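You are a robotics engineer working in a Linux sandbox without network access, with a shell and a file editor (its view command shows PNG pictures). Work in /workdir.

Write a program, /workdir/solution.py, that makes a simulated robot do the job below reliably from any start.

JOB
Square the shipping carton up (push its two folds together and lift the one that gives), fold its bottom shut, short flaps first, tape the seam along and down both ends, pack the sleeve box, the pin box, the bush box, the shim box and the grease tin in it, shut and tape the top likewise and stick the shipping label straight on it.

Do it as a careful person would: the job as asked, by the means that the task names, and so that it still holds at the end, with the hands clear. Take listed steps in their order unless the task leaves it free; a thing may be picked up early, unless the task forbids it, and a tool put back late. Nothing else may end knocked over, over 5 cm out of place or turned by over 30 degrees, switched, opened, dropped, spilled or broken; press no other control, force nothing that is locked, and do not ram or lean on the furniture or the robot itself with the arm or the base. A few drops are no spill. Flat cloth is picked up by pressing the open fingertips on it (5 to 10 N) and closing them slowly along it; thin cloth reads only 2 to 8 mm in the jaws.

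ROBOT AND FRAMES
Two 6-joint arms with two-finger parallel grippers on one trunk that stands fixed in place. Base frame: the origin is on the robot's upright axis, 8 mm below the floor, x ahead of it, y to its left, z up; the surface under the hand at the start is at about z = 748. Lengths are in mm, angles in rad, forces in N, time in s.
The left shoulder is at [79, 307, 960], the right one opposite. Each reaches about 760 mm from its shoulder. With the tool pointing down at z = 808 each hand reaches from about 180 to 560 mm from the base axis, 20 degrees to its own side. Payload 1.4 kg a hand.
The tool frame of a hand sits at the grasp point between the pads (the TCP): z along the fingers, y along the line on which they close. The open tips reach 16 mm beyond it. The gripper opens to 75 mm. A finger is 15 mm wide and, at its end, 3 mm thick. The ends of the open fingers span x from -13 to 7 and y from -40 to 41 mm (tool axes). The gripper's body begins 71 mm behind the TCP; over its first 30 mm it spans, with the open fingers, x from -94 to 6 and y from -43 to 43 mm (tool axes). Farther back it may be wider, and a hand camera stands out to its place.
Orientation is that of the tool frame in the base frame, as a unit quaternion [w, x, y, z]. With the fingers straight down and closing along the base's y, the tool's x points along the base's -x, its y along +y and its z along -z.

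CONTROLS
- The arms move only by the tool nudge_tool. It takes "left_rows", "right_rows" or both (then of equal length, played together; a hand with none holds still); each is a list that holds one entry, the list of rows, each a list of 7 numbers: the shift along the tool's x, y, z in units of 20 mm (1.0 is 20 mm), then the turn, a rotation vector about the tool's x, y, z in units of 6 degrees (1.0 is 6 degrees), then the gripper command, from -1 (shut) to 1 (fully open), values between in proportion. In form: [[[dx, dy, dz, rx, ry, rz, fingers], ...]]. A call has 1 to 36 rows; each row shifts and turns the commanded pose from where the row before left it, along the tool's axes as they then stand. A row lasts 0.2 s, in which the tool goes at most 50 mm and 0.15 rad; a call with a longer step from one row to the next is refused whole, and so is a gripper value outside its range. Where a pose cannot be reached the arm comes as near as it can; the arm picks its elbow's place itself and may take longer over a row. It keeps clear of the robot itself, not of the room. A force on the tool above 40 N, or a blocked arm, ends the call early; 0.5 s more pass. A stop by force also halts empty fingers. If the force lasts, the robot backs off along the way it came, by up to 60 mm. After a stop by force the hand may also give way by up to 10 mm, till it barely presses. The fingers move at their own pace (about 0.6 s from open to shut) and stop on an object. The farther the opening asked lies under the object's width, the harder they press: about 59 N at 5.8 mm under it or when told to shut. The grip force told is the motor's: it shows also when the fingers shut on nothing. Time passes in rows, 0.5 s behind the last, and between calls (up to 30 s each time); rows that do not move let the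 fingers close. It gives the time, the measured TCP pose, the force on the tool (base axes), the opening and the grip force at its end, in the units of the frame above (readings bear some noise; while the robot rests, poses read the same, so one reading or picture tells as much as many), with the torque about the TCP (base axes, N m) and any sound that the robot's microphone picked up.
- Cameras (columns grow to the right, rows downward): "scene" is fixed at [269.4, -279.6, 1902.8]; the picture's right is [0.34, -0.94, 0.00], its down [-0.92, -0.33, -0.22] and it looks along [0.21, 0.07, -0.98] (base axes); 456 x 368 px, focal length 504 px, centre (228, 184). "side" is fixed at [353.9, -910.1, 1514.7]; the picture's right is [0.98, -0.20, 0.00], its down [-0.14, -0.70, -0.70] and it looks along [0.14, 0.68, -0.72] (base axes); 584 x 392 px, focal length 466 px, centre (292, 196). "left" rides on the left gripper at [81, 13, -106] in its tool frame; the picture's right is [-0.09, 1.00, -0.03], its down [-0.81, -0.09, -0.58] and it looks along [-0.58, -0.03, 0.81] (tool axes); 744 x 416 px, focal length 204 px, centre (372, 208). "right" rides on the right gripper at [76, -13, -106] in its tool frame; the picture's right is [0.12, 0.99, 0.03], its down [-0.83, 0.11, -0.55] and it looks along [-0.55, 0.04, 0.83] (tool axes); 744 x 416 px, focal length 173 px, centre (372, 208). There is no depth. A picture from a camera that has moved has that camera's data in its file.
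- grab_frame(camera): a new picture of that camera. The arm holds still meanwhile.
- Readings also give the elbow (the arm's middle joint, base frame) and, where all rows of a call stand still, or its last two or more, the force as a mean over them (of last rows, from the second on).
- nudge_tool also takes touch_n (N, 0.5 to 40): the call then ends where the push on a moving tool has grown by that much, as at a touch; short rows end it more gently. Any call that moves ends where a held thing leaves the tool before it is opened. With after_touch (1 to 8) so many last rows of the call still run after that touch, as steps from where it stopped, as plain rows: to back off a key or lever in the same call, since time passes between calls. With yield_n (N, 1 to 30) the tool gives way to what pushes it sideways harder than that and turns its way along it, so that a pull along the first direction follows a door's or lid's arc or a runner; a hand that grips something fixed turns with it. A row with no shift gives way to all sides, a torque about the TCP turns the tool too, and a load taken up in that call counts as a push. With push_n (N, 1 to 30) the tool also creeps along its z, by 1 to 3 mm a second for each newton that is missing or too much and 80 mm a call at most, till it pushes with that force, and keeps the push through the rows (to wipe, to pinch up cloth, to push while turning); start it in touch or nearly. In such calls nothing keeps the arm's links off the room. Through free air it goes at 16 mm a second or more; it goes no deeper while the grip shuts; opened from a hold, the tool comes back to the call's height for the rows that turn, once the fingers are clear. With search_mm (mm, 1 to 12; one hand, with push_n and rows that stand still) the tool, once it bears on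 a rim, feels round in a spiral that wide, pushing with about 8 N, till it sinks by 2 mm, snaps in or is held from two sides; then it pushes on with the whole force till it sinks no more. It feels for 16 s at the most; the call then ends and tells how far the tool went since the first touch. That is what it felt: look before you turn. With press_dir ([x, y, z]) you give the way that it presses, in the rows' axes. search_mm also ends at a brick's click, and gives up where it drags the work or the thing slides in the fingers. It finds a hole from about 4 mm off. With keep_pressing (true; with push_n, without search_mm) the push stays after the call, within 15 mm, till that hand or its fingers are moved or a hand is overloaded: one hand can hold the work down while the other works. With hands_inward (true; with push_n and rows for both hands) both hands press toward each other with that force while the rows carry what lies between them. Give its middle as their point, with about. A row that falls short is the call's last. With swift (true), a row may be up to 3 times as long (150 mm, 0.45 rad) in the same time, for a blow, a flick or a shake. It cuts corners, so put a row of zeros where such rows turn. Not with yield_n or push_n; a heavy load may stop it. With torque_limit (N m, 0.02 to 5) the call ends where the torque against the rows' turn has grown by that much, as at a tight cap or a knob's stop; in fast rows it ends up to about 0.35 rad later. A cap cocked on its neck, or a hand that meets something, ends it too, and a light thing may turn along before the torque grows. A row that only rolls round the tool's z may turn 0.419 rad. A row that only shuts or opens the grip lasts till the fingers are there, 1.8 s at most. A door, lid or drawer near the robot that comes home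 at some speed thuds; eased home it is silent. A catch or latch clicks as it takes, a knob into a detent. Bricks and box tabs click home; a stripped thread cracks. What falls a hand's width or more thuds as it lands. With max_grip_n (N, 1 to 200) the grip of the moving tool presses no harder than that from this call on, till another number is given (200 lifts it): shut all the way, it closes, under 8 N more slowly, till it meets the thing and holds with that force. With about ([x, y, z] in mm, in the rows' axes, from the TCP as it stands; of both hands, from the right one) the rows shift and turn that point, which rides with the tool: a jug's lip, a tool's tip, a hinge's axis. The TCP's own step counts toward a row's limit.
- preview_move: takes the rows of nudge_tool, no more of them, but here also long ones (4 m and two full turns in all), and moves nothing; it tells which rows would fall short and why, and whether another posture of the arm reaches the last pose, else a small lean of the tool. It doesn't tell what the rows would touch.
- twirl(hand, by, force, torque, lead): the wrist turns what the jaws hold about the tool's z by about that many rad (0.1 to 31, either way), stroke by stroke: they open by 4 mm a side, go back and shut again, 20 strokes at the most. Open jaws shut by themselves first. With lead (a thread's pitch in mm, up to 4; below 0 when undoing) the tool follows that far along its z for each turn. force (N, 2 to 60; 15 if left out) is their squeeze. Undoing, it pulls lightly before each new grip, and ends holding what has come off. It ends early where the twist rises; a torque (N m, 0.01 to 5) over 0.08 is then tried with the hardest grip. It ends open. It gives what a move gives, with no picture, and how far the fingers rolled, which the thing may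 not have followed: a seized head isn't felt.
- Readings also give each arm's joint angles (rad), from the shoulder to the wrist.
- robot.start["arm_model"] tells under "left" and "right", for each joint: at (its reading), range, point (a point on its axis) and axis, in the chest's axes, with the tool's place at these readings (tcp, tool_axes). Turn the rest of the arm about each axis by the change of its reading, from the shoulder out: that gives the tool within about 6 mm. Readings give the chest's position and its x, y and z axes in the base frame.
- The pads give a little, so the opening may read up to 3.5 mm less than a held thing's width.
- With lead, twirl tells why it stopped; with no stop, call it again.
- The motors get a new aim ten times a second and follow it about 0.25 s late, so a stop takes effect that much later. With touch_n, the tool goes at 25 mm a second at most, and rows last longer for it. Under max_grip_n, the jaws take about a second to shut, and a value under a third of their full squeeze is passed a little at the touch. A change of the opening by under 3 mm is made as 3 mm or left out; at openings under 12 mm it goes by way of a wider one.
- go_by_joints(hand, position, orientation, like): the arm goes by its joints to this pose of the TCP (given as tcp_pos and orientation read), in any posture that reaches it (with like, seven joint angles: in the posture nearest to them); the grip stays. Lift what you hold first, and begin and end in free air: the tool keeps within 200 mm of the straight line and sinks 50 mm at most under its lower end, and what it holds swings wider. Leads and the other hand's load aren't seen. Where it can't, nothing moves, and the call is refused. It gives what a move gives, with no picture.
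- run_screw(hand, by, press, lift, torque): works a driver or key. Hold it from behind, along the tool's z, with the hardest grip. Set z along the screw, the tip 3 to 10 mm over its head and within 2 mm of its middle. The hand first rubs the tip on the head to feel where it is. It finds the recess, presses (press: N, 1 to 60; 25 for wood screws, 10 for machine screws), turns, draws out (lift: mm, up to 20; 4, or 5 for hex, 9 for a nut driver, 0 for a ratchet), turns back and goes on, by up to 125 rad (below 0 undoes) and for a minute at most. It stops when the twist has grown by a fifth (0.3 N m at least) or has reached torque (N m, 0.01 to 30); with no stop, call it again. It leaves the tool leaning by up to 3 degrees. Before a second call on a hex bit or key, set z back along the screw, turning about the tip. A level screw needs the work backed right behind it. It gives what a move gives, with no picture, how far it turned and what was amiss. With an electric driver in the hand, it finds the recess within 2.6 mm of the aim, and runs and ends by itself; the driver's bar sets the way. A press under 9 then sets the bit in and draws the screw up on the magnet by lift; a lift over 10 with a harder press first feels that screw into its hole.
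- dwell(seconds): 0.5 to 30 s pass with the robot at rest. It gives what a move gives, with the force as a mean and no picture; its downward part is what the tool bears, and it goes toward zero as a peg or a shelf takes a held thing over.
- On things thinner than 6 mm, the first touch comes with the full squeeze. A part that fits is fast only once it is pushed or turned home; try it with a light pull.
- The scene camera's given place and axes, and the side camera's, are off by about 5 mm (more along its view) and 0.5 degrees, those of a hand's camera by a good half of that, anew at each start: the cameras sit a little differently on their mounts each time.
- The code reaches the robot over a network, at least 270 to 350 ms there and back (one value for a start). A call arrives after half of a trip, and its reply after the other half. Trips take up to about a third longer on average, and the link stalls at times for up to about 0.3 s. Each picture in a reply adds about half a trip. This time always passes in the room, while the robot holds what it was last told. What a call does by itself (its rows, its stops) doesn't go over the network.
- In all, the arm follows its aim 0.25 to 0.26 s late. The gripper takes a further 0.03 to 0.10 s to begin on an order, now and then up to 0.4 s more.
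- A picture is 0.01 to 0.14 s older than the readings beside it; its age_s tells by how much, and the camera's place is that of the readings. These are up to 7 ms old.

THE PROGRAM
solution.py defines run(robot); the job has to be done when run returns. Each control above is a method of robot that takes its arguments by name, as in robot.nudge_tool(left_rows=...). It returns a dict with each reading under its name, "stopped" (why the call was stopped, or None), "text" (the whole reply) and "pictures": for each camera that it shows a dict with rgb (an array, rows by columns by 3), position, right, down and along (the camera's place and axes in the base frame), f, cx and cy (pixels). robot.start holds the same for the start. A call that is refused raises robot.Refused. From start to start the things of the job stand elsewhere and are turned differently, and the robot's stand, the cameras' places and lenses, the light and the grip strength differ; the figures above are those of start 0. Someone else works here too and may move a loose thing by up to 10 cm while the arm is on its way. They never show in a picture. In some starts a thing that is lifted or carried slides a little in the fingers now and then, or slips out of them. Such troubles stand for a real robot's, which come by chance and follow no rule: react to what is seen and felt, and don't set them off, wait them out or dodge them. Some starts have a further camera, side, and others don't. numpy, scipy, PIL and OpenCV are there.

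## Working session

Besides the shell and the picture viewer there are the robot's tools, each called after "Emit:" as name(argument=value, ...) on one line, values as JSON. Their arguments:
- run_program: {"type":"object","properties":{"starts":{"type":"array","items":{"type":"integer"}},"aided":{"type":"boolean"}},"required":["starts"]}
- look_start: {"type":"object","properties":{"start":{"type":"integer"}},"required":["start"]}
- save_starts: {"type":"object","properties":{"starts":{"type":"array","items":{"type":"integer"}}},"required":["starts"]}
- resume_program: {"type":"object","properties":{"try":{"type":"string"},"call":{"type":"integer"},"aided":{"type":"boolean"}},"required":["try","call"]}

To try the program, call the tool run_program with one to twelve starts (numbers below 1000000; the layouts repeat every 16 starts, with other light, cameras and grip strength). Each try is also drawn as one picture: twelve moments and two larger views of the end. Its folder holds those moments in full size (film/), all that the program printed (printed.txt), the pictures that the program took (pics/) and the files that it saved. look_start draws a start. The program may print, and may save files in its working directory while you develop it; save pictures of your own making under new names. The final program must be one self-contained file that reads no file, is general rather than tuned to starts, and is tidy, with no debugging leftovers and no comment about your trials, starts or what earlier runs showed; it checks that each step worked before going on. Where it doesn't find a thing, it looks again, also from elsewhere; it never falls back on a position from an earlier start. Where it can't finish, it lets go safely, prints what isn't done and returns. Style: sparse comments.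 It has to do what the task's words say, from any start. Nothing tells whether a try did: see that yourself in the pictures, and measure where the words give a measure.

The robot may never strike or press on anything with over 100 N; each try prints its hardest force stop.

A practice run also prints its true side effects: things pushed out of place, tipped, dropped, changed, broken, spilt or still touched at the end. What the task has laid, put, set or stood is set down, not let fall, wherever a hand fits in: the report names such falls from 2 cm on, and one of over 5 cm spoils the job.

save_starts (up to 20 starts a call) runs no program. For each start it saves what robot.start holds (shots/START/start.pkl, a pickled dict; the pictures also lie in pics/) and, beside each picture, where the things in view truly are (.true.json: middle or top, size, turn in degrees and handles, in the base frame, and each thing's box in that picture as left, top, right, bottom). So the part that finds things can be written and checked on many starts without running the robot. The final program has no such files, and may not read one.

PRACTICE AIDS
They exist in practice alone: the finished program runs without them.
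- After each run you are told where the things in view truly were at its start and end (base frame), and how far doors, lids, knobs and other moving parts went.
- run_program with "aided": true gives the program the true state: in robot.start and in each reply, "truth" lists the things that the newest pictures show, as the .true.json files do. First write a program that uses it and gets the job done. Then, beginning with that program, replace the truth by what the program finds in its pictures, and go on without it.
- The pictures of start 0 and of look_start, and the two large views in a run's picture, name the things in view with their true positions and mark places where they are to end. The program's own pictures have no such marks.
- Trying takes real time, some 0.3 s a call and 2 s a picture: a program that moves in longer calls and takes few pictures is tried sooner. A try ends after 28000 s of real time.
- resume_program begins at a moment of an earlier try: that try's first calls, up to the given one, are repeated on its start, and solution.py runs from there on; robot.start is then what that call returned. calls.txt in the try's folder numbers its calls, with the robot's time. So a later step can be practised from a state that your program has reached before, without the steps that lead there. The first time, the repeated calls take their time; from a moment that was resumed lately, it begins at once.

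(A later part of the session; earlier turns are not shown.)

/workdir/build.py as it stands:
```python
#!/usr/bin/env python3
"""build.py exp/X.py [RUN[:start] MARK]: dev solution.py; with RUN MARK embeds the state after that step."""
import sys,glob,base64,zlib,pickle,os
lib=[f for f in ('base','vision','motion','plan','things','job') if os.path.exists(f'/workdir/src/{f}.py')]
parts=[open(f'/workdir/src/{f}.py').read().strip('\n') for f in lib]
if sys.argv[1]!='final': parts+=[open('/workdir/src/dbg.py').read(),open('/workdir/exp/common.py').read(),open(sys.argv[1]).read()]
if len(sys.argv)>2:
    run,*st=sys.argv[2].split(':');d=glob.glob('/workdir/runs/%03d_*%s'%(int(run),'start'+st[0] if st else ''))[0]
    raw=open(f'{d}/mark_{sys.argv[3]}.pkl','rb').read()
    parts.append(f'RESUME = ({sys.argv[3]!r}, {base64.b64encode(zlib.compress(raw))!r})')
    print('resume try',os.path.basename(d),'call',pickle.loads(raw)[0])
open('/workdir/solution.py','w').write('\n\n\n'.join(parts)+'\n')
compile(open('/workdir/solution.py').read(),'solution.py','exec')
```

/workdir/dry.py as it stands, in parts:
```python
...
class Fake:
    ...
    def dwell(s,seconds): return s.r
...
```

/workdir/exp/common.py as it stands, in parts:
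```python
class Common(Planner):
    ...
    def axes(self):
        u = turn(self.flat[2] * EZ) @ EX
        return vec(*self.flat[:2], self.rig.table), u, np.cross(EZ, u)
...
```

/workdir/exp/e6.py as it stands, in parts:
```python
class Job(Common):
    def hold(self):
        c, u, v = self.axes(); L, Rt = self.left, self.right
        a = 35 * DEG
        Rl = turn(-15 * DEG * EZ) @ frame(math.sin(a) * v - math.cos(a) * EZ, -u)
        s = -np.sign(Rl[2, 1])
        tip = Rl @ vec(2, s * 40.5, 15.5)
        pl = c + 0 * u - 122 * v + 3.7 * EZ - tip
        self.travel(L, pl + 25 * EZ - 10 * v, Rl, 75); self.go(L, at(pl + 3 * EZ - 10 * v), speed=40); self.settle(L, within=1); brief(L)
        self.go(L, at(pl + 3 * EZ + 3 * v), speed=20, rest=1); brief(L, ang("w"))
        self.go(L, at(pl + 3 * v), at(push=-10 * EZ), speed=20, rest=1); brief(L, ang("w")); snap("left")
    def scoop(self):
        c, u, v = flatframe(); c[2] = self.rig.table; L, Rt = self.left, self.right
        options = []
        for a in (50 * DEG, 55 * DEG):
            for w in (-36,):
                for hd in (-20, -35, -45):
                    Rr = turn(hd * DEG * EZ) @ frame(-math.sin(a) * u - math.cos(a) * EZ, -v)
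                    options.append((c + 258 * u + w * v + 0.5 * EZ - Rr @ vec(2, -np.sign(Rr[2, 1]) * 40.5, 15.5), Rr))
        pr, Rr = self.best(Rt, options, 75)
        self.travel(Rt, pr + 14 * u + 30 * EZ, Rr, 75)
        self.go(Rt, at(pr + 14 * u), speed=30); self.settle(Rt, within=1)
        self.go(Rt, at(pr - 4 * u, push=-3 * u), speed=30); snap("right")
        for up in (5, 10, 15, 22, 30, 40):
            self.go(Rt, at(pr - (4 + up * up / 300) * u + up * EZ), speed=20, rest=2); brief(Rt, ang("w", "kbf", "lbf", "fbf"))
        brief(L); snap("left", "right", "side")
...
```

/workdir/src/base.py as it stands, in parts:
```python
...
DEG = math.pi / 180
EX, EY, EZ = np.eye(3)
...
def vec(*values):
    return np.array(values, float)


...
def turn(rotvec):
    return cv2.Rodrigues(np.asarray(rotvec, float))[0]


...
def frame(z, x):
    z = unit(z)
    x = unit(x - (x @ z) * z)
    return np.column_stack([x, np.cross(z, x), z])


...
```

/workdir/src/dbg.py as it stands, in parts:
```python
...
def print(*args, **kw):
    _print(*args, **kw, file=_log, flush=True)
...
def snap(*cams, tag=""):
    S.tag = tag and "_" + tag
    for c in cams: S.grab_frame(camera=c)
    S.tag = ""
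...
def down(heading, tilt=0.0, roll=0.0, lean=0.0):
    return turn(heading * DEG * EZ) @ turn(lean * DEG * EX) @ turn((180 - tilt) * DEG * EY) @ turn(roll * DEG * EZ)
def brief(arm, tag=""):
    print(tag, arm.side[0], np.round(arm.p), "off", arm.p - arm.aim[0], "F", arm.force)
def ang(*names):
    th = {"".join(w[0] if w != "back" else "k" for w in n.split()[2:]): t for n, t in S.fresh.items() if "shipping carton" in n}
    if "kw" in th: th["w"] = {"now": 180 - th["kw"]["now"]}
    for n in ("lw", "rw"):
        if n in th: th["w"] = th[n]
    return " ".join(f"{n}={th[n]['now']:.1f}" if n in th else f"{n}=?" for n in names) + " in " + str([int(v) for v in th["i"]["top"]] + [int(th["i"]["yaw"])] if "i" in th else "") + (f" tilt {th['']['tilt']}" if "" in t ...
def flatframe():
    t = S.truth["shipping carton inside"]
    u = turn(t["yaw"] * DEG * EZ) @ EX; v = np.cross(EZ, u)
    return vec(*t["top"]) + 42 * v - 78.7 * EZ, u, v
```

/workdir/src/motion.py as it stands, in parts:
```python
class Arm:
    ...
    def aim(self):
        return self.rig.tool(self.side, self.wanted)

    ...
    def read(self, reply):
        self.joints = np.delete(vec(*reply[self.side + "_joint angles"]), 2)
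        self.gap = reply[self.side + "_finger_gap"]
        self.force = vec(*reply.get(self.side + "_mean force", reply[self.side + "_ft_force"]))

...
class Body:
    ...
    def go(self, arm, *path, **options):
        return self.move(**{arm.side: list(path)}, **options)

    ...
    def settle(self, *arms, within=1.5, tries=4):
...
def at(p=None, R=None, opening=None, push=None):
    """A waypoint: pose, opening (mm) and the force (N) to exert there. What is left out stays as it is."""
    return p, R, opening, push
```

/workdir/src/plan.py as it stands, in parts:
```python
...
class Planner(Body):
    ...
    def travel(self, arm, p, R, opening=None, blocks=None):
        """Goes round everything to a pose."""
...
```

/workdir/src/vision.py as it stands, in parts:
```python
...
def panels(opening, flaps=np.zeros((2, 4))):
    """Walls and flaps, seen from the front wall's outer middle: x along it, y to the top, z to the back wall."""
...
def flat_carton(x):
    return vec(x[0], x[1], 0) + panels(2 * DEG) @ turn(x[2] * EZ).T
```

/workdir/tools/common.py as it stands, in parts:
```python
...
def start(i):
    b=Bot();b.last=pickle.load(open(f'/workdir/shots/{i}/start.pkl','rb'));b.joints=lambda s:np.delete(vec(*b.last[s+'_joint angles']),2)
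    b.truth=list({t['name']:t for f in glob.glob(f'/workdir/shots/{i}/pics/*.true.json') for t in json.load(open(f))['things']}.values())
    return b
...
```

Emit:
resume_program(try="026_start6", call=55, aided=true)

```text
start 6: the program ran to its end; ended at 153 s after 17 calls; force stops 0; side effects: order carton front bottom is still touched; picture: runs/027_start6/film.png
truly, at the start (base frame, mm): shipping carton middle [510.0, -92.0, 750.0], turned -80.0 degrees; sleeve box middle [406.0, 142.0, 762.0], turned -83.0 degrees; shipping carton inside top [469.0, -99.0, 826.0], turned -80.0 degrees; pin box middle [507.0, 183.0, 762.0], turned 64.0 degrees; bush box middle [390.0, 277.0, 764.0], turned 160.0 degrees; shim box middle [563.0, 117.0, 761.0], turned 174.0 degrees; grease tin middle [547.0, 291.0, 763.0], turned 33.0 degrees; shipping label middle [667.0, 138.0, 823.0], turned -92.0 degrees; shipping carton left bottom flap middle [423.0, -72.0, 756.0], turned to 0.0 degrees (shut 90.0, open 0.0); shipping carton front bottom flap middle [426.0, -107.0, 750.0], turned to 0.0 degrees (shut 90.0, open 0.0); shipping carton left wall middle [504.0, -57.0, 756.0], turned to 2.0 degrees (shut 90.0, open 0.0); shipping carton back bottom flap middle [453.0, -255.0, 759.0], turned to 0.0 degrees (shut 90.0, open 0.0); shipping carton right bottom flap middle [463.0, -289.0, 752.0], turned to -0.0 degrees (shut 90.0, open 0.0); shipping carton back wall middle [538.0, -239.0, 759.0], turned to 178.0 degrees (shut 90.0, open 0.0); shipping carton left top flap middle [585.0, -42.0, 756.0], turned to 0.0 degrees (shut 90.0, open 0.0); shipping carton front top flap middle [595.0, -76.0, 750.0], turned to 0.0 degrees (shut 90.0, open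 0.0)
truly, at the end (base frame, mm): sleeve box middle [406.0, 142.0, 762.0], turned -83.0 degrees; shipping carton inside top [475.0, -97.0, 827.0], turned -82.0 degrees; pin box middle [507.0, 183.0, 762.0], turned 64.0 degrees; bush box middle [390.0, 277.0, 764.0], turned 160.0 degrees; shim box middle [563.0, 117.0, 761.0], turned 174.0 degrees; grease tin middle [547.0, 291.0, 763.0], turned 33.0 degrees; shipping label middle [667.0, 138.0, 823.0], turned -92.0 degrees; shipping carton front bottom flap middle [431.0, -103.0, 750.0], turned to -0.0 degrees (shut 90.0, open 0.0); shipping carton left bottom flap middle [430.0, -68.0, 756.0], turned to 0.3 degrees (shut 90.0, open 0.0); shipping carton right bottom flap middle [462.0, -286.0, 752.0], turned to -0.0 degrees (shut 90.0, open 0.0); shipping carton back wall middle [538.0, -239.0, 759.0], turned to 178.0 degrees (shut 90.0, open 0.0); shipping carton back bottom flap middle [453.0, -252.0, 759.0], turned to 0.0 degrees (shut 90.0, open 0.0); shipping carton left wall middle [511.0, -56.0, 756.0], turned to 2.0 degrees (shut 90.0, open 0.0); shipping carton back top flap middle [624.0, -226.0, 759.0], turned to 0.0 degrees (shut 90.0, open 0.0); shipping carton front top flap middle [602.0, -78.0, 750.0], turned to 0.0 degrees (shut 90.0, open 0.0); shipping carton left top flap middle [593.0, -44.0, 756.0], turned to 0.0 degrees (shut 90.0, open 0.0)
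truly, parts that move: shipping carton left bottom flap turns from 90 (shut) to 0 (open) degrees: 0 at the start, 0 to 0.3 on the way, 0.3 at the end; shipping carton front bottom flap turns from 90 (shut) to 0 (open) degrees: 0 at the start, 0 to 0 on the way, -0 at the end; shipping carton left wall turns from 90 (shut) to 0 (open) degrees: 2 at the start, 2 to 2 on the way, 2 at the end; shipping carton back bottom flap turns from 90 (shut) to 0 (open) degrees: 0 at the start, 0 to 0 on the way, 0 at the end; shipping carton right bottom flap turns from 90 (shut) to 0 (open) degrees: -0 at the start, -0 to -0 on the way, -0 at the end; shipping carton back wall turns from 90 (shut) to 0 (open) degrees: 178 at the start, 178 to 178 on the way, 178 at the end; shipping carton left top flap turns from 90 (shut) to 0 (open) degrees: 0 at the start, 0 to 0 on the way, 0 at the end; shipping carton front top flap turns from 90 (shut) to 0 (open) degrees: 0 at the start, 0 to 0 on the way, 0 at the end
```

```bash
cd /workdir && ./lg; GAMMA=0.7 ./mont.py last . 2 0.8
```

```text
best (np.float64(-15.382833998620448), 0, np.float64(0.35), -15)
w=2.0 kbf=0.0 lbf=0.3 fbf=-0.0 in [475, -97, 827, -82] r [ 517. -322.  808.] off [-4.  11.8 12.2] F [-3.1  0.9 -2. ]
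w=2.0 kbf=0.0 lbf=0.3 fbf=-0.0 in [475, -97, 827, -82] r [ 518. -322.  812.] off [-3.1 12.1 10.6] F [-0.4 -1.1 -2.4]
w=2.0 kbf=0.0 lbf=0.3 fbf=-0.0 in [475, -97, 827, -82] r [ 516. -321.  814.] off [-4.7 12.3  7.9] F [-1.6  0.9 -2.8]
w=2.0 kbf=0.0 lbf=0.3 fbf=-0.0 in [475, -97, 827, -82] r [ 516. -321.  817.] off [-4.8 11.5  4.3] F [-0.1 -0.6 -2.7]
w=2.0 kbf=0.0 lbf=0.3 fbf=-0.0 in [475, -97, 827, -82] r [ 516. -320.  826.] off [-5.1 11.1  5. ] F [ 5.7 -3.7 -2.1]
w=2.0 kbf=0.0 lbf=0.3 fbf=-0.0 in [475, -97, 827, -82] r [ 514. -318.  829.] off [-6.5 10.8 -1.7] F [ 8.3 -4.2 -1.7]
 l [ 412. -119.  783.] off [-4.7 -1.4 -6. ] F [-1.1 -1.2 14.7]
== scoop call 72 t 151
/workdir/runs/027_start6 4
```

View /workdir/v/m.png

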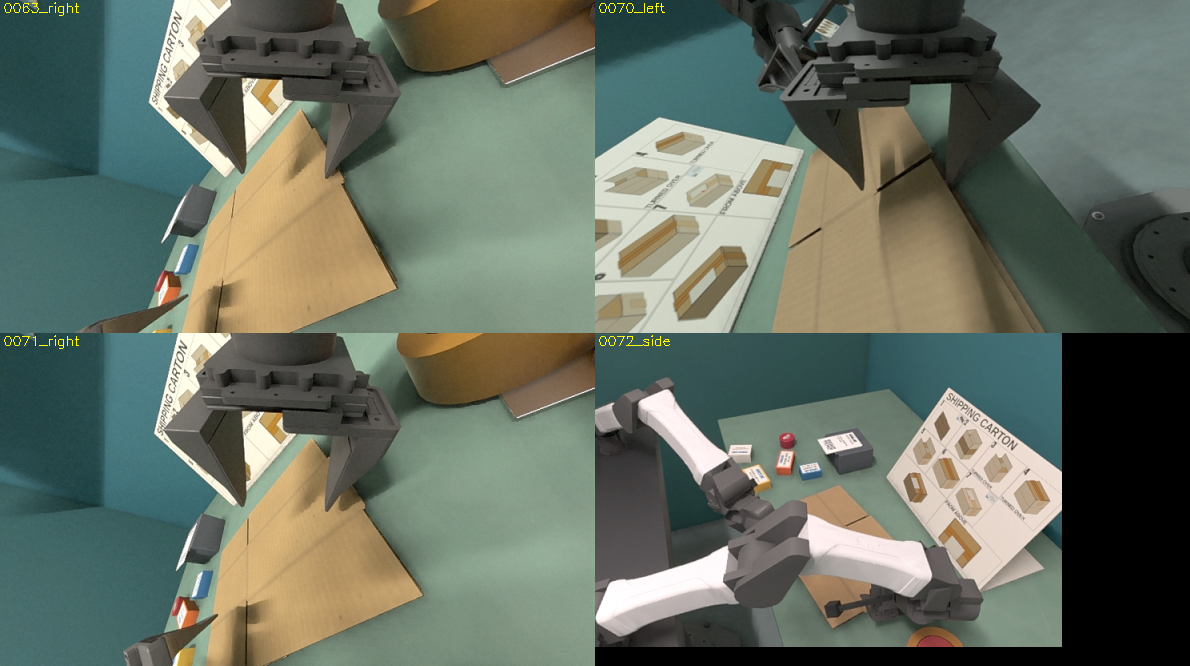

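```bash
cd /workdir && python3 - <<'E'
s=open('/workdir/exp/e6.py').read()
s=s.replace("self.go(Rt, at(pr - 4 * u, push=-3 * u), speed=30); snap","self.go(Rt, at(pr + 12 * u - 3 * EZ), at(pr - 12 * u - 4 * EZ), speed=20, rest=1); brief(Rt); snap").replace("(4 + up * up / 300)","(14 + up * up / 300)").replace("(5, 10, 15, 22, 30, 40)","(0, 5, 10, 15, 22, 30, 40)")
open('/workdir/exp/e6.py','w').write(s)
E
./build.py exp/e6.py 26 hold
```

```text
resume try 026_start6 call 55
```

Emit:
resume_program(try="026_start6", call=55, aided=true)

```text
start 6: the program ran to its end; ended at 156 s after 18 calls; force stops 0; side effects: order carton front bottom is still touched; picture: runs/028_start6/film.png
truly, at the start (base frame, mm): shipping carton middle [510.0, -92.0, 750.0], turned -80.0 degrees; sleeve box middle [406.0, 142.0, 762.0], turned -83.0 degrees; shipping carton inside top [469.0, -99.0, 826.0], turned -80.0 degrees; pin box middle [507.0, 183.0, 762.0], turned 64.0 degrees; bush box middle [390.0, 277.0, 764.0], turned 160.0 degrees; shim box middle [563.0, 117.0, 761.0], turned 174.0 degrees; grease tin middle [547.0, 291.0, 763.0], turned 33.0 degrees; shipping label middle [667.0, 138.0, 823.0], turned -92.0 degrees; shipping carton left bottom flap middle [423.0, -72.0, 756.0], turned to 0.0 degrees (shut 90.0, open 0.0); shipping carton front bottom flap middle [426.0, -107.0, 750.0], turned to 0.0 degrees (shut 90.0, open 0.0); shipping carton left wall middle [504.0, -57.0, 756.0], turned to 2.0 degrees (shut 90.0, open 0.0); shipping carton back bottom flap middle [453.0, -255.0, 759.0], turned to 0.0 degrees (shut 90.0, open 0.0); shipping carton right bottom flap middle [463.0, -289.0, 752.0], turned to -0.0 degrees (shut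 90.0, open 0.0); shipping carton back wall middle [538.0, -239.0, 759.0], turned to 178.0 degrees (shut 90.0, open 0.0); shipping carton left top flap middle [585.0, -42.0, 756.0], turned to 0.0 degrees (shut 90.0, open 0.0); shipping carton front top flap middle [595.0, -76.0, 750.0], turned to 0.0 degrees (shut 90.0, open 0.0)
truly, at the end (base frame, mm): sleeve box middle [406.0, 142.0, 762.0], turned -83.0 degrees; shipping carton inside top [475.0, -97.0, 827.0], turned -82.0 degrees; pin box middle [507.0, 183.0, 762.0], turned 64.0 degrees; bush box middle [390.0, 277.0, 764.0], turned 160.0 degrees; shim box middle [563.0, 117.0, 761.0], turned 174.0 degrees; grease tin middle [547.0, 291.0, 763.0], turned 33.0 degrees; shipping label middle [667.0, 138.0, 823.0], turned -92.0 degrees; shipping carton front bottom flap middle [431.0, -103.0, 750.0], turned to -0.0 degrees (shut 90.0, open 0.0); shipping carton left bottom flap middle [430.0, -68.0, 756.0], turned to 0.3 degrees (shut 90.0, open 0.0); shipping carton right wall middle [543.0, -274.0, 752.0], turned to 2.0 degrees (shut 90.0, open 0.0); shipping carton right bottom flap middle [462.0, -286.0, 752.0], turned to -0.0 degrees (shut 90.0, open 0.0); shipping carton back wall middle [538.0, -239.0, 759.0], turned to 178.0 degrees (shut 90.0, open 0.0); shipping carton left wall middle [511.0, -56.0, 756.0], turned to 2.0 degrees (shut 90.0, open 0.0); shipping carton back bottom flap middle [453.0, -252.0, 759.0], turned to 0.0 degrees (shut 90.0, open 0.0); shipping carton back top flap middle [624.0, -226.0, 759.0], turned to 0.0 degrees (shut 90.0, open 0.0); shipping carton front top flap middle [602.0, -78.0, 750.0], turned to 0.0 degrees (shut 90.0, open 0.0)
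truly, parts that move: shipping carton left bottom flap turns from 90 (shut) to 0 (open) degrees: 0 at the start, 0 to 0.3 on the way, 0.3 at the end; shipping carton front bottom flap turns from 90 (shut) to 0 (open) degrees: 0 at the start, 0 to 0 on the way, -0 at the end; shipping carton left wall turns from 90 (shut) to 0 (open) degrees: 2 at the start, 2 to 2 on the way, 2 at the end; shipping carton back bottom flap turns from 90 (shut) to 0 (open) degrees: 0 at the start, 0 to 0 on the way, 0 at the end; shipping carton right bottom flap turns from 90 (shut) to 0 (open) degrees: -0 at the start, -0 to -0 on the way, -0 at the end; shipping carton back wall turns from 90 (shut) to 0 (open) degrees: 178 at the start, 178 to 178 on the way, 178 at the end; shipping carton left top flap turns from 90 (shut) to 0 (open) degrees: 0 at the start, 0 to 0 on the way, 0 at the end; shipping carton front top flap turns from 90 (shut) to 0 (open) degrees: 0 at the start, 0 to 0 on the way, 0 at the end
```

```bash
cd /workdir && ./lg; GAMMA=0.7 ./mont.py last . 2 0.7
```

```text
best (np.float64(-15.382833998620448), 0, np.float64(0.35), -15)
 r [ 526. -331.  804.] off [ 6.1 -4.8 17.2] F [ 0.1 -0.7  2. ]
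w=2.0 kbf=0.0 lbf=0.3 fbf=-0.0 in [475, -97, 827, -82] r [ 527. -329.  804.] off [ 6.8 -5.1 13.3] F [ 7.2 -5.7  2. ]
w=2.0 kbf=0.0 lbf=0.3 fbf=-0.0 in [475, -97, 827, -82] r [ 522. -325.  806.] off [ 2.1 -0.8 10.2] F [-1.7 -0.1 -1. ]
w=2.0 kbf=0.0 lbf=0.3 fbf=-0.0 in [475, -97, 827, -82] r [ 520. -325.  806.] off [ 0.3 -0.7  5.6] F [-2.6  1.4 -1.9]
w=2.0 kbf=0.0 lbf=0.3 fbf=-0.0 in [475, -97, 827, -82] r [ 519. -324.  808.] off [-0.4  0.   2.5] F [ 2.3 -1.3 -1.3]
w=2.0 kbf=0.0 lbf=0.3 fbf=-0.0 in [475, -97, 827, -82] r [ 517. -323.  809.] off [-2.3 -0.1 -3.7] F [ 0.5 -1.4 -2.7]
w=2.0 kbf=0.0 lbf=0.3 fbf=-0.0 in [475, -97, 827, -82] r [ 519. -322.  821.] off [ 0.1 -1.   0.3] F [ 2.2 -1.1 -2. ]
w=2.0 kbf=0.0 lbf=0.3 fbf=-0.0 in [475, -97, 827, -82] r [ 517. -319.  830.] off [-1.8  0.1 -1.1] F [ 6.8 -3.8 -1.3]
 l [ 412. -119.  784.] off [-4.4 -1.9 -5.5] F [-1.1 -1.9 13.7]
== scoop call 73 t 154
/workdir/runs/028_start6 4
```

```bash
cd /workdir && python3 - <<'E'
s=open('/workdir/exp/e6.py').read()
s=s.replace("(50 * DEG, 55 * DEG)","(38 * DEG, 42 * DEG)").replace("(-20, -35, -45)","(-10, -20, -35, -45)")
s=s.replace("        for up in","        self.go(Rt, at(push=-4 * u))\n        for up in")
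open('/workdir/exp/e6.py','w').write(s)
E
./build.py exp/e6.py 26 hold; ./dry.py 6 | tail -3; cat /tmp/dry/log.txt | grep best
```

```text
resume try 026_start6 call 55
Failure: the right arm does not reach [ 522. -343.  817.]


best (np.float64(-2.4038656409079326), 0, np.float64(0.19), -2)
```

```bash
cd /workdir && python3 - <<'E'
import pickle,glob,re
seen={}
for f in glob.glob('runs/*/d/*.pkl'):
    s=int(re.search(r'start(\d+)',f)[1])
    if s in seen: continue
    r=pickle.load(open(f,'rb'))
    for t in r.get('truth') or []:
        if isinstance(t,dict) and 'gun' in t['name']: seen[s]=(t['centre'],t['yaw'],t['handles'])
for s in sorted(seen): print(s,seen[s])
E
python3 - <<'E'
s=open('/workdir/exp/e6.py').read()
s=s.replace("class Job(Common):","""class Job(Common):
    def drag(self):
        c, u, v = self.axes(); Rt = self.right
        p = c + 75 * u + 27 * EZ; R = down(self.flat[2] / DEG + 90, 15)
        self.travel(Rt, p + 30 * EZ, R, 75); self.go(Rt, at(p), at(push=-5 * EZ), speed=40)
        R = turn(-15 * DEG * EZ) @ R; p = p + vec(-55, 0, 0)
        self.go(Rt, at(p, R), at(push=0 * EZ), at(p + 60 * EZ), speed=50)
        self.travel(Rt, vec(300, -400, 900), down(0, 10))
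        snap("scene"); c, u, v = flatframe(); self.flat = vec(c[0], c[1], math.atan2(u[1], u[0])); print(self.flat)
        self.bodies = flat_carton(self.flat) + self.rig.table * EZ""").replace('"hold"','"drag", "hold"').replace("(38 * DEG, 42 * DEG)","(42 * DEG, 48 * DEG)").replace("(-10, -20, -35, -45)","(0, -10, -20, -35, -45)")
open('/workdir/exp/e6.py','w').write(s)
E
./build.py exp/e6.py 26 calibrate
```

```text
1 ([385.0, -541.0, 860.0], 21.0, [[304.0, -590.0, 862.0]])
4 ([582.0, -605.0, 763.0], -5.0, [[487.0, -614.0, 763.0]])
6 ([538.0, -492.0, 777.0], -19.0, [[444.0, -478.0, 777.0]])
7 ([429.0, -535.0, 759.0], -35.0, [[343.0, -495.0, 759.0]])
8 ([645.0, -536.0, 772.0], 39.0, [[583.0, -608.0, 772.0]])
resume try 026_start6 call 48
```

Emit:
resume_program(try="026_start6", call=48, aided=true)

```text
start 6: the program ran to its end; ended at 168 s after 31 calls; force stops 0; side effects: order carton right is still touched; order carton left bottom is still touched; order carton front bottom is still touched; picture: runs/029_start6/film.png
truly, at the start (base frame, mm): shipping carton middle [510.0, -92.0, 750.0], turned -80.0 degrees; sleeve box middle [406.0, 142.0, 762.0], turned -83.0 degrees; shipping carton inside top [469.0, -99.0, 826.0], turned -80.0 degrees; pin box middle [507.0, 183.0, 762.0], turned 64.0 degrees; bush box middle [390.0, 277.0, 764.0], turned 160.0 degrees; shim box middle [563.0, 117.0, 761.0], turned 174.0 degrees; grease tin middle [547.0, 291.0, 763.0], turned 33.0 degrees; shipping label middle [667.0, 138.0, 823.0], turned -92.0 degrees; shipping carton left bottom flap middle [423.0, -72.0, 756.0], turned to 0.0 degrees (shut 90.0, open 0.0); shipping carton front bottom flap middle [426.0, -107.0, 750.0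], turned to 0.0 degrees (shut 90.0, open 0.0); shipping carton left wall middle [504.0, -57.0, 756.0], turned to 2.0 degrees (shut 90.0, open 0.0); shipping carton back bottom flap middle [453.0, -255.0, 759.0], turned to 0.0 degrees (shut 90.0, open 0.0); shipping carton right bottom flap middle [463.0, -289.0, 752.0], turned to -0.0 degrees (shut 90.0, open 0.0); shipping carton back wall middle [538.0, -239.0, 759.0], turned to 178.0 degrees (shut 90.0, open 0.0); shipping carton left top flap middle [585.0, -42.0, 756.0], turned to 0.0 degrees (shut 90.0, open 0.0); shipping carton front top flap middle [595.0, -76.0, 750.0], turned to 0.0 degrees (shut 90.0, open 0.0)
truly, at the end (base frame, mm): shipping carton middle [491.0, -98.0, 750.0], turned -87.0 degrees; sleeve box middle [406.0, 142.0, 762.0], turned -83.0 degrees; shipping carton inside top [448.0, -100.0, 827.0], turned -87.0 degrees; pin box middle [507.0, 183.0, 762.0], turned 64.0 degrees; bush box middle [390.0, 277.0, 764.0], turned 160.0 degrees; shim box middle [563.0, 117.0, 761.0], turned 174.0 degrees; grease tin middle [547.0, 291.0, 763.0], turned 33.0 degrees; shipping label middle [667.0, 138.0, 823.0], turned -92.0 degrees; shipping carton front bottom flap middle [404.0, -103.0, 750.0], turned to -0.1 degrees (shut 90.0, open 0.0); shipping carton left bottom flap middle [406.0, -64.0, 774.0], turned to 1.0 degrees (shut 90.0, open 0.0); shipping carton right wall middle [501.0, -280.0, 771.0], turned to 15.9 degrees (shut 90.0, open 0.0); shipping carton right bottom flap middle [419.0, -285.0, 771.0], turned to -0.0 degrees (shut 90.0, open 0.0); shipping carton back wall middle [499.0, -242.0, 795.0], turned to 164.1 degrees (shut 90.0, open 0.0); shipping carton back bottom flap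 middle [412.0, -247.0, 795.0], turned to 0.0 degrees (shut 90.0, open 0.0); shipping carton left wall middle [488.0, -59.0, 775.0], turned to 15.9 degrees (shut 90.0, open 0.0); shipping carton back top flap middle [585.0, -237.0, 796.0], turned to 0.0 degrees (shut 90.0, open 0.0)
truly, parts that move: shipping carton left bottom flap turns from 90 (shut) to 0 (open) degrees: 0 at the start, 0 to 1 on the way, 1 at the end; shipping carton front bottom flap turns from 90 (shut) to 0 (open) degrees: 0 at the start, -0.1 to 0 on the way, -0.1 at the end; shipping carton left wall turns from 90 (shut) to 0 (open) degrees: 2 at the start, 2 to 15.9 on the way, 15.9 at the end; shipping carton back bottom flap turns from 90 (shut) to 0 (open) degrees: 0 at the start, 0 to 0 on the way, 0 at the end; shipping carton right bottom flap turns from 90 (shut) to 0 (open) degrees: -0 at the start, -0 to -0 on the way, -0 at the end; shipping carton back wall turns from 90 (shut) to 0 (open) degrees: 178 at the start, 164.1 to 178 on the way, 164.1 at the end; shipping carton left top flap turns from 90 (shut) to 0 (open) degrees: 0 at the start, 0 to 0 on the way, 0 at the end; shipping carton front top flap turns from 90 (shut) to 0 (open) degrees: 0 at the start, 0 to 0 on the way, 0 at the end
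```

```bash
cd /workdir && ./lg; GAMMA=0.7 ./mont.py last . 2 0.7
```

```text
[484.8 -98.3  -1.5]
== drag call 53 t 124
 l [ 376. -115.  791.] off [-0.7  0.9 -1. ] F [-3.4  5.9  1.4]
w=2.0 in [448, -101, 827, -87] tilt 0 l [ 388. -114.  790.] off [-2.1  1.1 -2.3] F [-3.3  7.1  0.8]
w=2.0 in [448, -101, 826, -87] tilt 0 l [ 386. -116.  784.] off [-4.3 -0.8 -4.7] F [-2.8  2.7 13.1]
== hold call 62 t 142
best (np.float64(-20.15556468301679), 0, np.float64(0.29), -20)
 r [ 470. -338.  790.] off [  2.5 -11.4   5. ] F [ 7.  -7.8  1.5]
w=7.2 kbf=0.0 lbf=0.1 fbf=-0.0 in [448, -100, 827, -87] r [ 468. -324.  790.] off [0.4 0.7 1.9] F [ 6.8 -6.4 -1.1]
w=8.4 kbf=0.0 lbf=0.1 fbf=-0.0 in [448, -100, 827, -87] r [ 467. -321.  791.] off [-0.6  3.  -2.2] F [ 4.  -4.9 -2.9]
w=8.9 kbf=0.0 lbf=0.1 fbf=-0.0 in [448, -100, 827, -87] r [ 467. -321.  793.] off [-0.8  3.5 -5.8] F [ 1.3 -3.8 -3.3]
w=11.6 kbf=0.0 lbf=0.1 fbf=-0.0 in [448, -100, 827, -87] r [ 466. -319.  799.] off [-1.5  4.4 -4.8] F [-0.5 -3.  -4. ]
w=13.6 kbf=0.0 lbf=0.1 fbf=-0.0 in [448, -100, 827, -87] r [ 466. -318.  805.] off [-1.2  5.3 -5.6] F [-0.3 -2.6 -4.7]
w=15.7 kbf=0.0 lbf=0.1 fbf=-0.0 in [448, -100, 827, -87] r [ 466. -317.  810.] off [-1.6  4.5 -8.8] F [-1.1 -2.5 -5.1]
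w=15.9 kbf=0.0 lbf=1.0 fbf=-0.1 in [448, -100, 827, -87] r [ 467. -316.  812.] off [ -0.7   2.8 -16.8] F [ 0.6 -3.6 -7.8]
 l [ 386. -115.  784.] off [-4.1  0.1 -4.8] F [-3.1  3.7 12.6]
== scoop call 79 t 166
/workdir/runs/029_start6 6
```

```bash
cd /workdir && cat > exp/e7.py <<'E'
class Job(Common):
    def more(self):
        c, u, v = flatframe(); c[2] = self.rig.table; L, Rt = self.left, self.right
        self.go(L, at(push=0 * EZ), at(L.aim[0] - 15 * v + 3 * EZ), at(L.aim[0] - 60 * v + 40 * EZ), speed=40); print(ang("w", "lbf"))
        S.dwell(seconds=3); print(ang("w", "lbf"))
        Rl = down(-20, 25, -20, -15)
        pl = c - 116 * u + 1 * EZ - Rl @ vec(6, 0, 15.5)
        self.bodies = vec(*c) + panels(16 * DEG) @ turn(math.atan2(u[1], u[0]) * EZ).T
        self.travel(L, pl - 10 * u + 30 * EZ, Rl, 0); self.go(L, at(pl - 10 * u), at(pl), speed=40); self.settle(L); brief(L, ang("w"))
        snap("side")
        p, R = Rt.aim
        tip = vec(2, -np.sign(R[2, 1]) * 37.5, 10)
        p0 = Rt.p + R @ tip
        for a in (20, 30, 45, 60, 75, 90, 100):
            R2 = turn(-min(a - 15, 30) * DEG * v) @ R
            d = 150 * ((math.cos(a * DEG) - math.cos(16 * DEG)) * u + (math.sin(a * DEG) - math.sin(16 * DEG)) * EZ * 0.92)
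            self.go(Rt, at(p0 + d - R2 @ tip, R2), speed=40, rest=2); brief(Rt, ang("w"))
        snap("side", "right")
        self.go(Rt, at(push=0 * u), at(Rt.aim[0] + 30 * u), speed=30); print(ang("w"))
        self.go(Rt, at(Rt.aim[0] + 60 * u), speed=30); print(ang("w"))
        self.go(Rt, at(Rt.aim[0] + 30 * u + 60 * EZ), speed=60); print(ang("w"))
        S.dwell(seconds=5); print(ang("w", "lbf", "kbf")); snap("side")
STEPS = ["scoop", "more"]
E
./build.py exp/e7.py 29 scoop; ./dry.py 6
```

```text
resume try 029_start6 call 79
dry 13 calls 33 s
```

Emit:
resume_program(try="029_start6", call=79, aided=true)

```text
start 6: the program ran to its end; ended at 218 s after 23 calls; force stops 0; side effects: order carton right is still touched; order carton left is still touched; picture: runs/030_start6/film.png
truly, at the start (base frame, mm): shipping carton middle [510.0, -92.0, 750.0], turned -80.0 degrees; sleeve box middle [406.0, 142.0, 762.0], turned -83.0 degrees; shipping carton inside top [469.0, -99.0, 826.0], turned -80.0 degrees; pin box middle [507.0, 183.0, 762.0], turned 64.0 degrees; bush box middle [390.0, 277.0, 764.0], turned 160.0 degrees; shim box middle [563.0, 117.0, 761.0], turned 174.0 degrees; grease tin middle [547.0, 291.0, 763.0], turned 33.0 degrees; shipping label middle [667.0, 138.0, 823.0], turned -92.0 degrees; shipping carton left bottom flap middle [423.0, -72.0, 756.0], turned to 0.0 degrees (shut 90.0, open 0.0); shipping carton front bottom flap middle [426.0, -107.0, 750.0], turned to 0.0 degrees (shut 90.0, open 0.0); shipping carton left wall middle [504.0, -57.0, 756.0], turned to 2.0 degrees (shut 90.0, open 0.0); shipping carton back bottom flap middle [453.0, -255.0, 759.0], turned to 0.0 degrees (shut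 90.0, open 0.0); shipping carton right bottom flap middle [463.0, -289.0, 752.0], turned to -0.0 degrees (shut 90.0, open 0.0); shipping carton back wall middle [538.0, -239.0, 759.0], turned to 178.0 degrees (shut 90.0, open 0.0); shipping carton left top flap middle [585.0, -42.0, 756.0], turned to 0.0 degrees (shut 90.0, open 0.0); shipping carton front top flap middle [595.0, -76.0, 750.0], turned to 0.0 degrees (shut 90.0, open 0.0)
truly, at the end (base frame, mm): sleeve box middle [406.0, 142.0, 762.0], turned -83.0 degrees; shipping carton inside top [439.0, -23.0, 875.0], turned -88.0 degrees; pin box middle [507.0, 183.0, 762.0], turned 64.0 degrees; bush box middle [390.0, 277.0, 764.0], turned 160.0 degrees; shim box middle [563.0, 117.0, 761.0], turned 174.0 degrees; grease tin middle [547.0, 291.0, 763.0], turned 33.0 degrees; shipping label middle [667.0, 138.0, 823.0], turned -92.0 degrees; shipping carton right wall middle [486.0, -216.0, 920.0], turned to 3.7 degrees (shut 90.0, open 0.0); shipping carton left wall middle [481.0, -32.0, 799.0], turned to 3.7 degrees (shut 90.0, open 0.0); shipping carton right bottom flap middle [404.0, -218.0, 920.0], turned to -0.0 degrees (shut 90.0, open 0.0); shipping carton back wall middle [485.0, -181.0, 907.0], turned to 176.3 degrees (shut 90.0, open 0.0); shipping carton back bottom flap middle [399.0, -184.0, 907.0], turned to 0.0 degrees (shut 90.0, open 0.0); shipping carton left top flap middle [564.0, -29.0, 799.0], turned to 0.0 degrees (shut 90.0, open 0.0); shipping carton left bottom flap middle [399.0, -34.0, 799.0], turned to 0.4 degrees (shut 90.0, open 0.0); shipping carton right top flap middle [569.0, -213.0, 920.0], turned to -0.0 degrees (shut 90.0, open 0.0); shipping carton front top flap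 middle [568.0, -63.0, 812.0], turned to 0.0 degrees (shut 90.0, open 0.0)
truly, parts that move: shipping carton left bottom flap turns from 90 (shut) to 0 (open) degrees: 0 at the start, 0 to 1 on the way, 0.4 at the end; shipping carton front bottom flap turns from 90 (shut) to 0 (open) degrees: 0 at the start, -0.2 to 0 on the way, -0.2 at the end; shipping carton left wall turns from 90 (shut) to 0 (open) degrees: 2 at the start, 2 to 15.9 on the way, 3.7 at the end; shipping carton back bottom flap turns from 90 (shut) to 0 (open) degrees: 0 at the start, 0 to 0 on the way, 0 at the end; shipping carton right bottom flap turns from 90 (shut) to 0 (open) degrees: -0 at the start, -0 to -0 on the way, -0 at the end; shipping carton back wall turns from 90 (shut) to 0 (open) degrees: 178 at the start, 164.1 to 178 on the way, 176.3 at the end; shipping carton left top flap turns from 90 (shut) to 0 (open) degrees: 0 at the start, 0 to 0 on the way, 0 at the end; shipping carton front top flap turns from 90 (shut) to 0 (open) degrees: 0 at the start, 0 to 0 on the way, 0 at the end
```

```bash
cd /workdir && ./lg; GAMMA=0.7 ./mont.py last . 2 0.7
```

```text
w=7.8 lbf=0.8 in [443, -76, 838, -87]
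w=7.8 lbf=0.8 in [443, -76, 838, -87]
w=7.8 in [443, -76, 838, -87] l [484.  32. 767.] off [-0.2  7.5  1.7] F [-7.9 10.7 12.9]
w=7.7 in [441, -69, 844, -88] r [ 458. -286.  839.] off [-4.3 11.2  1.7] F [ 6.5 -3.2 -1.1]
w=7.7 in [440, -60, 854, -88] r [ 457. -268.  856.] off [-3.8 12.5  1.4] F [ 4.7 -2.4 -0.6]
w=2.0 in [438, -37, 868, -89] r [ 454. -248.  892.] off [-5.5  3.7 17.4] F [-2.8 -7.5  2.5]
w=2.0 in [437, -27, 873, -89] r [ 453. -233.  913.] off [ -5.3 -12.4  16.5] F [ 1.6 -9.7  3.8]
w=2.4 in [437, -15, 878, -90] r [ 454. -208.  931.] off [ -2.1 -23.8  21.2] F [ -5.6 -12.3   7.1]
w=2.6 in [436, -5, 880, -90] r [ 450. -192.  946.] off [ -3.8 -46.7  31.3] F [ -6.9 -18.1  11.7]
w=2.9 in [435, 0, 881, -91] r [ 448. -183.  955.] off [ -4.3 -63.4  41.8] F [ -7.3 -21.4  17.3]
w=2.0 in [435, -5, 880, -91]
w=2.6 in [436, -17, 877, -89]
w=3.7 in [439, -23, 875, -88]
w=3.7 lbf=0.4 kbf=0.0 in [439, -23, 875, -88]
== more call 102 t 211
/workdir/runs/030_start6 4
```

View /workdir/v/m.png

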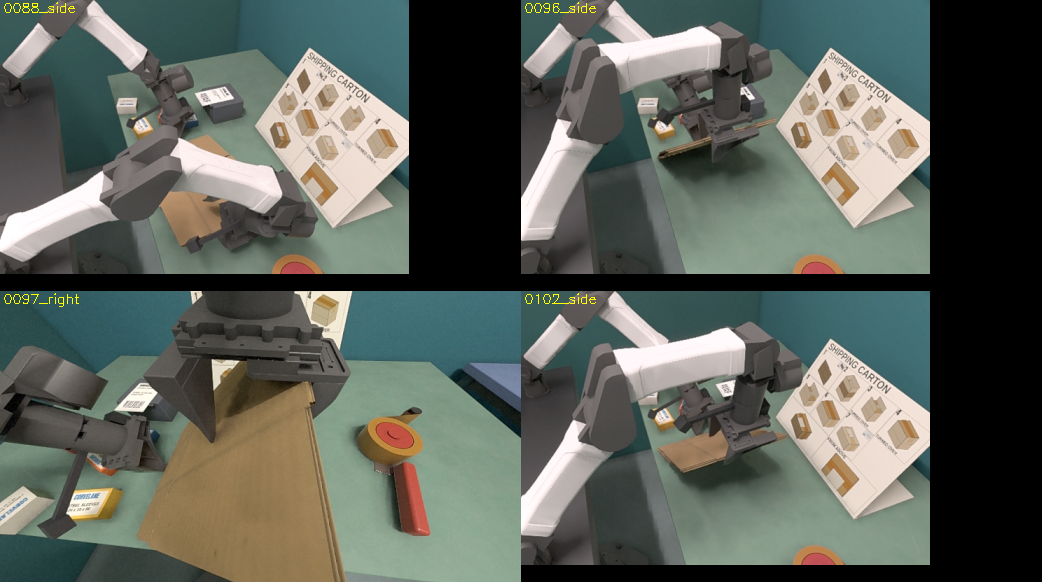

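```bash
cd /workdir && cat > exp/e7.py <<'E'
class Job(Common):
    def hold(self):
        c, u, v = self.axes(); L, Rt = self.left, self.right
        a = 32 * DEG
        Rl = turn(-8 * DEG * EZ) @ frame(math.sin(a) * v - math.cos(a) * EZ, -u)
        tip = Rl @ vec(2, 0, 15.5)
        pl = c + 15 * u - 124.5 * v + 3.7 * EZ - tip
        self.travel(L, pl + 25 * EZ - 10 * v, Rl, 0); self.go(L, at(pl + 3 * EZ - 10 * v), speed=40); self.settle(L, within=1); brief(L)
        self.go(L, at(pl + 3 * EZ + 6 * v), speed=20, rest=1); brief(L, ang("w"))
        self.go(L, at(pl + 6 * v), at(push=-12 * EZ + 3 * v), speed=20, rest=1); brief(L, ang("w")); snap("left")
    def scoop(self):
        c, u, v = flatframe(); c[2] = self.rig.table; L, Rt = self.left, self.right
        a = 40 * DEG
        R = frame(-math.sin(a) * u - math.cos(a) * EZ, -v)
        tip = vec(2, -np.sign(R[2, 1]) * 40.5, 15.5)
        pr = c + 258 * u - 30 * v - R @ tip
        self.travel(Rt, pr + 12 * u + 30 * EZ, R, 75)
        self.go(Rt, at(pr + 12 * u), speed=30); self.settle(Rt, within=1)
        self.go(Rt, at(pr + 10 * u - 3 * EZ), at(pr - 10 * u - 3 * EZ), speed=20, rest=1); brief(Rt, ang("w"))
        def arc(a):
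            r = max(130, 146 - a / 2); a = a * DEG
            return c + 110 * u - 30 * v + 3.7 * EZ + r * (math.cos(a) * u + math.sin(a) * EZ) + 6 * (math.sin(a) * u - math.cos(a) * EZ) - R @ tip
        for a in (8, 16, 24, 35, 50, 65, 80, 95, 105):
            self.go(Rt, at(arc(a)), speed=30, rest=2); brief(Rt, f"{a} " + ang("w"))
        snap("side", "left")
        for a in (95, 85, 75, 65, 50):
            self.go(Rt, at(arc(a)), speed=30, rest=2); brief(Rt, f"{a} " + ang("w"))
        S.dwell(seconds=10); print(ang("w", "lbf", "kbf")); snap("side", "left")
STEPS = ["drag", "hold", "scoop"]
E
./build.py exp/e7.py 29 drag; ./dry.py 6
```

```text
resume try 029_start6 call 53
dry 21 calls 51 s
```

Emit:
resume_program(try="029_start6", call=53, aided=true)

```text
start 6: the program ran to its end; ended at 199 s after 35 calls; force stops 0; side effects: order carton right is still touched; order carton front bottom is still touched; picture: runs/031_start6/film.png
truly, at the start (base frame, mm): shipping carton middle [510.0, -92.0, 750.0], turned -80.0 degrees; sleeve box middle [406.0, 142.0, 762.0], turned -83.0 degrees; shipping carton inside top [469.0, -99.0, 826.0], turned -80.0 degrees; pin box middle [507.0, 183.0, 762.0], turned 64.0 degrees; bush box middle [390.0, 277.0, 764.0], turned 160.0 degrees; shim box middle [563.0, 117.0, 761.0], turned 174.0 degrees; grease tin middle [547.0, 291.0, 763.0], turned 33.0 degrees; shipping label middle [667.0, 138.0, 823.0], turned -92.0 degrees; shipping carton left bottom flap middle [423.0, -72.0, 756.0], turned to 0.0 degrees (shut 90.0, open 0.0); shipping carton front bottom flap middle [426.0, -107.0, 750.0], turned to 0.0 degrees (shut 90.0, open 0.0); shipping carton left wall middle [504.0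, -57.0, 756.0], turned to 2.0 degrees (shut 90.0, open 0.0); shipping carton back bottom flap middle [453.0, -255.0, 759.0], turned to 0.0 degrees (shut 90.0, open 0.0); shipping carton right bottom flap middle [463.0, -289.0, 752.0], turned to -0.0 degrees (shut 90.0, open 0.0); shipping carton back wall middle [538.0, -239.0, 759.0], turned to 178.0 degrees (shut 90.0, open 0.0); shipping carton left top flap middle [585.0, -42.0, 756.0], turned to 0.0 degrees (shut 90.0, open 0.0); shipping carton front top flap middle [595.0, -76.0, 750.0], turned to 0.0 degrees (shut 90.0, open 0.0)
truly, at the end (base frame, mm): shipping carton middle [493.0, -95.0, 750.0], turned -84.0 degrees; sleeve box middle [406.0, 142.0, 762.0], turned -83.0 degrees; shipping carton inside top [451.0, -99.0, 827.0], turned -84.0 degrees; pin box middle [507.0, 183.0, 762.0], turned 64.0 degrees; bush box middle [390.0, 277.0, 764.0], turned 160.0 degrees; shim box middle [563.0, 117.0, 761.0], turned 174.0 degrees; grease tin middle [547.0, 291.0, 763.0], turned 33.0 degrees; shipping label middle [667.0, 138.0, 823.0], turned -92.0 degrees; shipping carton front bottom flap middle [407.0, -103.0, 750.0], turned to -0.0 degrees (shut 90.0, open 0.0); shipping carton right wall middle [509.0, -255.0, 807.0], turned to 49.1 degrees (shut 90.0, open 0.0); shipping carton back wall middle [503.0, -193.0, 867.0], turned to 130.9 degrees (shut 90.0, open 0.0); shipping carton right bottom flap middle [426.0, -263.0, 807.0], turned to -0.0 degrees (shut 90.0, open 0.0); shipping carton back bottom flap middle [417.0, -201.0, 867.0], turned to 0.0 degrees (shut 90.0, open 0.0); shipping carton left bottom flap middle [405.0, -41.0, 810.0], turned to 0.1 degrees (shut 90.0, open 0.0); shipping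 carton right top flap middle [591.0, -247.0, 807.0], turned to -0.0 degrees (shut 90.0, open 0.0); shipping carton back top flap middle [588.0, -184.0, 867.0], turned to 0.0 degrees (shut 90.0, open 0.0)
truly, parts that move: shipping carton left bottom flap turns from 90 (shut) to 0 (open) degrees: 0 at the start, 0 to 0.1 on the way, 0.1 at the end; shipping carton front bottom flap turns from 90 (shut) to 0 (open) degrees: 0 at the start, 0 to 0 on the way, -0 at the end; shipping carton left wall turns from 90 (shut) to 0 (open) degrees: 2 at the start, 2 to 99.4 on the way, 99.4 at the end; shipping carton back bottom flap turns from 90 (shut) to 0 (open) degrees: 0 at the start, 0 to 0 on the way, 0 at the end; shipping carton right bottom flap turns from 90 (shut) to 0 (open) degrees: -0 at the start, -0 to -0 on the way, -0 at the end; shipping carton back wall turns from 90 (shut) to 0 (open) degrees: 178 at the start, 80.5 to 178 on the way, 130.9 at the end; shipping carton left top flap turns from 90 (shut) to 0 (open) degrees: 0 at the start, 0 to 0 on the way, 0 at the end; shipping carton front top flap turns from 90 (shut) to 0 (open) degrees: 0 at the start, 0 to 0 on the way, 0 at the end
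```

```bash
cd /workdir && ./lg; GAMMA=0.7 ./mont.py last . 3 0.55
```

```text
 l [ 344. -126.  767.] off [ 0.2  0.8 -1.9] F [-0.2 -3.4 -2.5]
w=2.0 in [448, -102, 827, -86] l [ 356. -123.  767.] off [-3.5  2.6 -1.9] F [-4.6  9.1  1.6]
w=2.0 in [448, -103, 827, -86] l [ 356. -124.  762.] off [-3.6  1.4 -4. ] F [-4.7  0.1 15.6]
== hold call 62 t 142
w=2.0 in [448, -103, 827, -86] r [ 480. -337.  788.] off [ 2.4 -9.   4. ] F [-3.9 -1.6  0.2]
8 w=6.4 in [448, -103, 827, -86] r [ 480. -339.  802.] off [ 2.4 -7.2 -2.6] F [ 5.8 -2.2 -1.6]
16 w=10.8 in [449, -102, 827, -86] r [ 481. -335.  813.] off [  3.  -10.6 -10. ] F [ 4.2 -5.1 -2.5]
24 w=17.5 in [450, -101, 827, -85] r [ 483. -329.  830.] off [  6.1 -13.8  -9.9] F [ 5.  -4.1 -3. ]
35 w=26.9 in [451, -100, 826, -85] r [ 484. -318.  852.] off [  8.5 -17.4  -8.2] F [ 7.2 -5.6 -1. ]
50 w=41.8 in [451, -99, 827, -85] r [ 480. -291.  877.] off [  5.4 -12.3  -9.6] F [ 8.7 -4.8 -1.6]
65 w=55.4 in [451, -99, 826, -84] r [ 476. -263.  896.] off [  3.6 -11.5 -10.3] F [ 6.2 -3.3 -0.5]
80 w=71.1 in [451, -99, 826, -84] r [ 473. -231.  911.] off [  2.7 -11.5  -7.4] F [ 7.5 -4.2  0.6]
95 w=88.3 in [451, -99, 826, -84] r [ 471. -194.  916.] off [ 2.8 -8.6 -5.4] F [ 7.2 -3.1  0.4]
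105 w=99.4 in [451, -99, 826, -84] r [ 469. -170.  914.] off [ 2.3 -7.2 -4.4] F [ 7.7 -3.2  0.9]
95 w=91.6 in [451, -99, 826, -84] tilt 0 r [ 467. -190.  918.] off [-0.3 -4.3 -3.5] F [-6.7  0.9 -0.8]
85 w=81.8 in [451, -99, 826, -84] tilt 0 r [ 470. -212.  916.] off [ 0.3 -3.8 -4.2] F [-8.5  1.3 -1.6]
75 w=72.5 in [451, -99, 827, -84] tilt 0 r [ 471. -233.  911.] off [ 0.4 -2.4 -4.3] F [-8.4  2.  -0.9]
65 w=63.0 in [451, -99, 827, -84] tilt 0 r [ 472. -253.  904.] off [-0.  -1.7 -2.8] F [-8.4  3.6 -0.6]
50 w=49.1 in [451, -99, 827, -84] tilt 0 r [ 474. -279.  886.] off [-0.2 -0.3 -1.1] F [-5.7  2.7  0.6]
w=49.1 lbf=0.1 kbf=0.0 in [451, -99, 827, -84] tilt 0
== scoop call 88 t 187
/workdir/runs/031_start6 5
```

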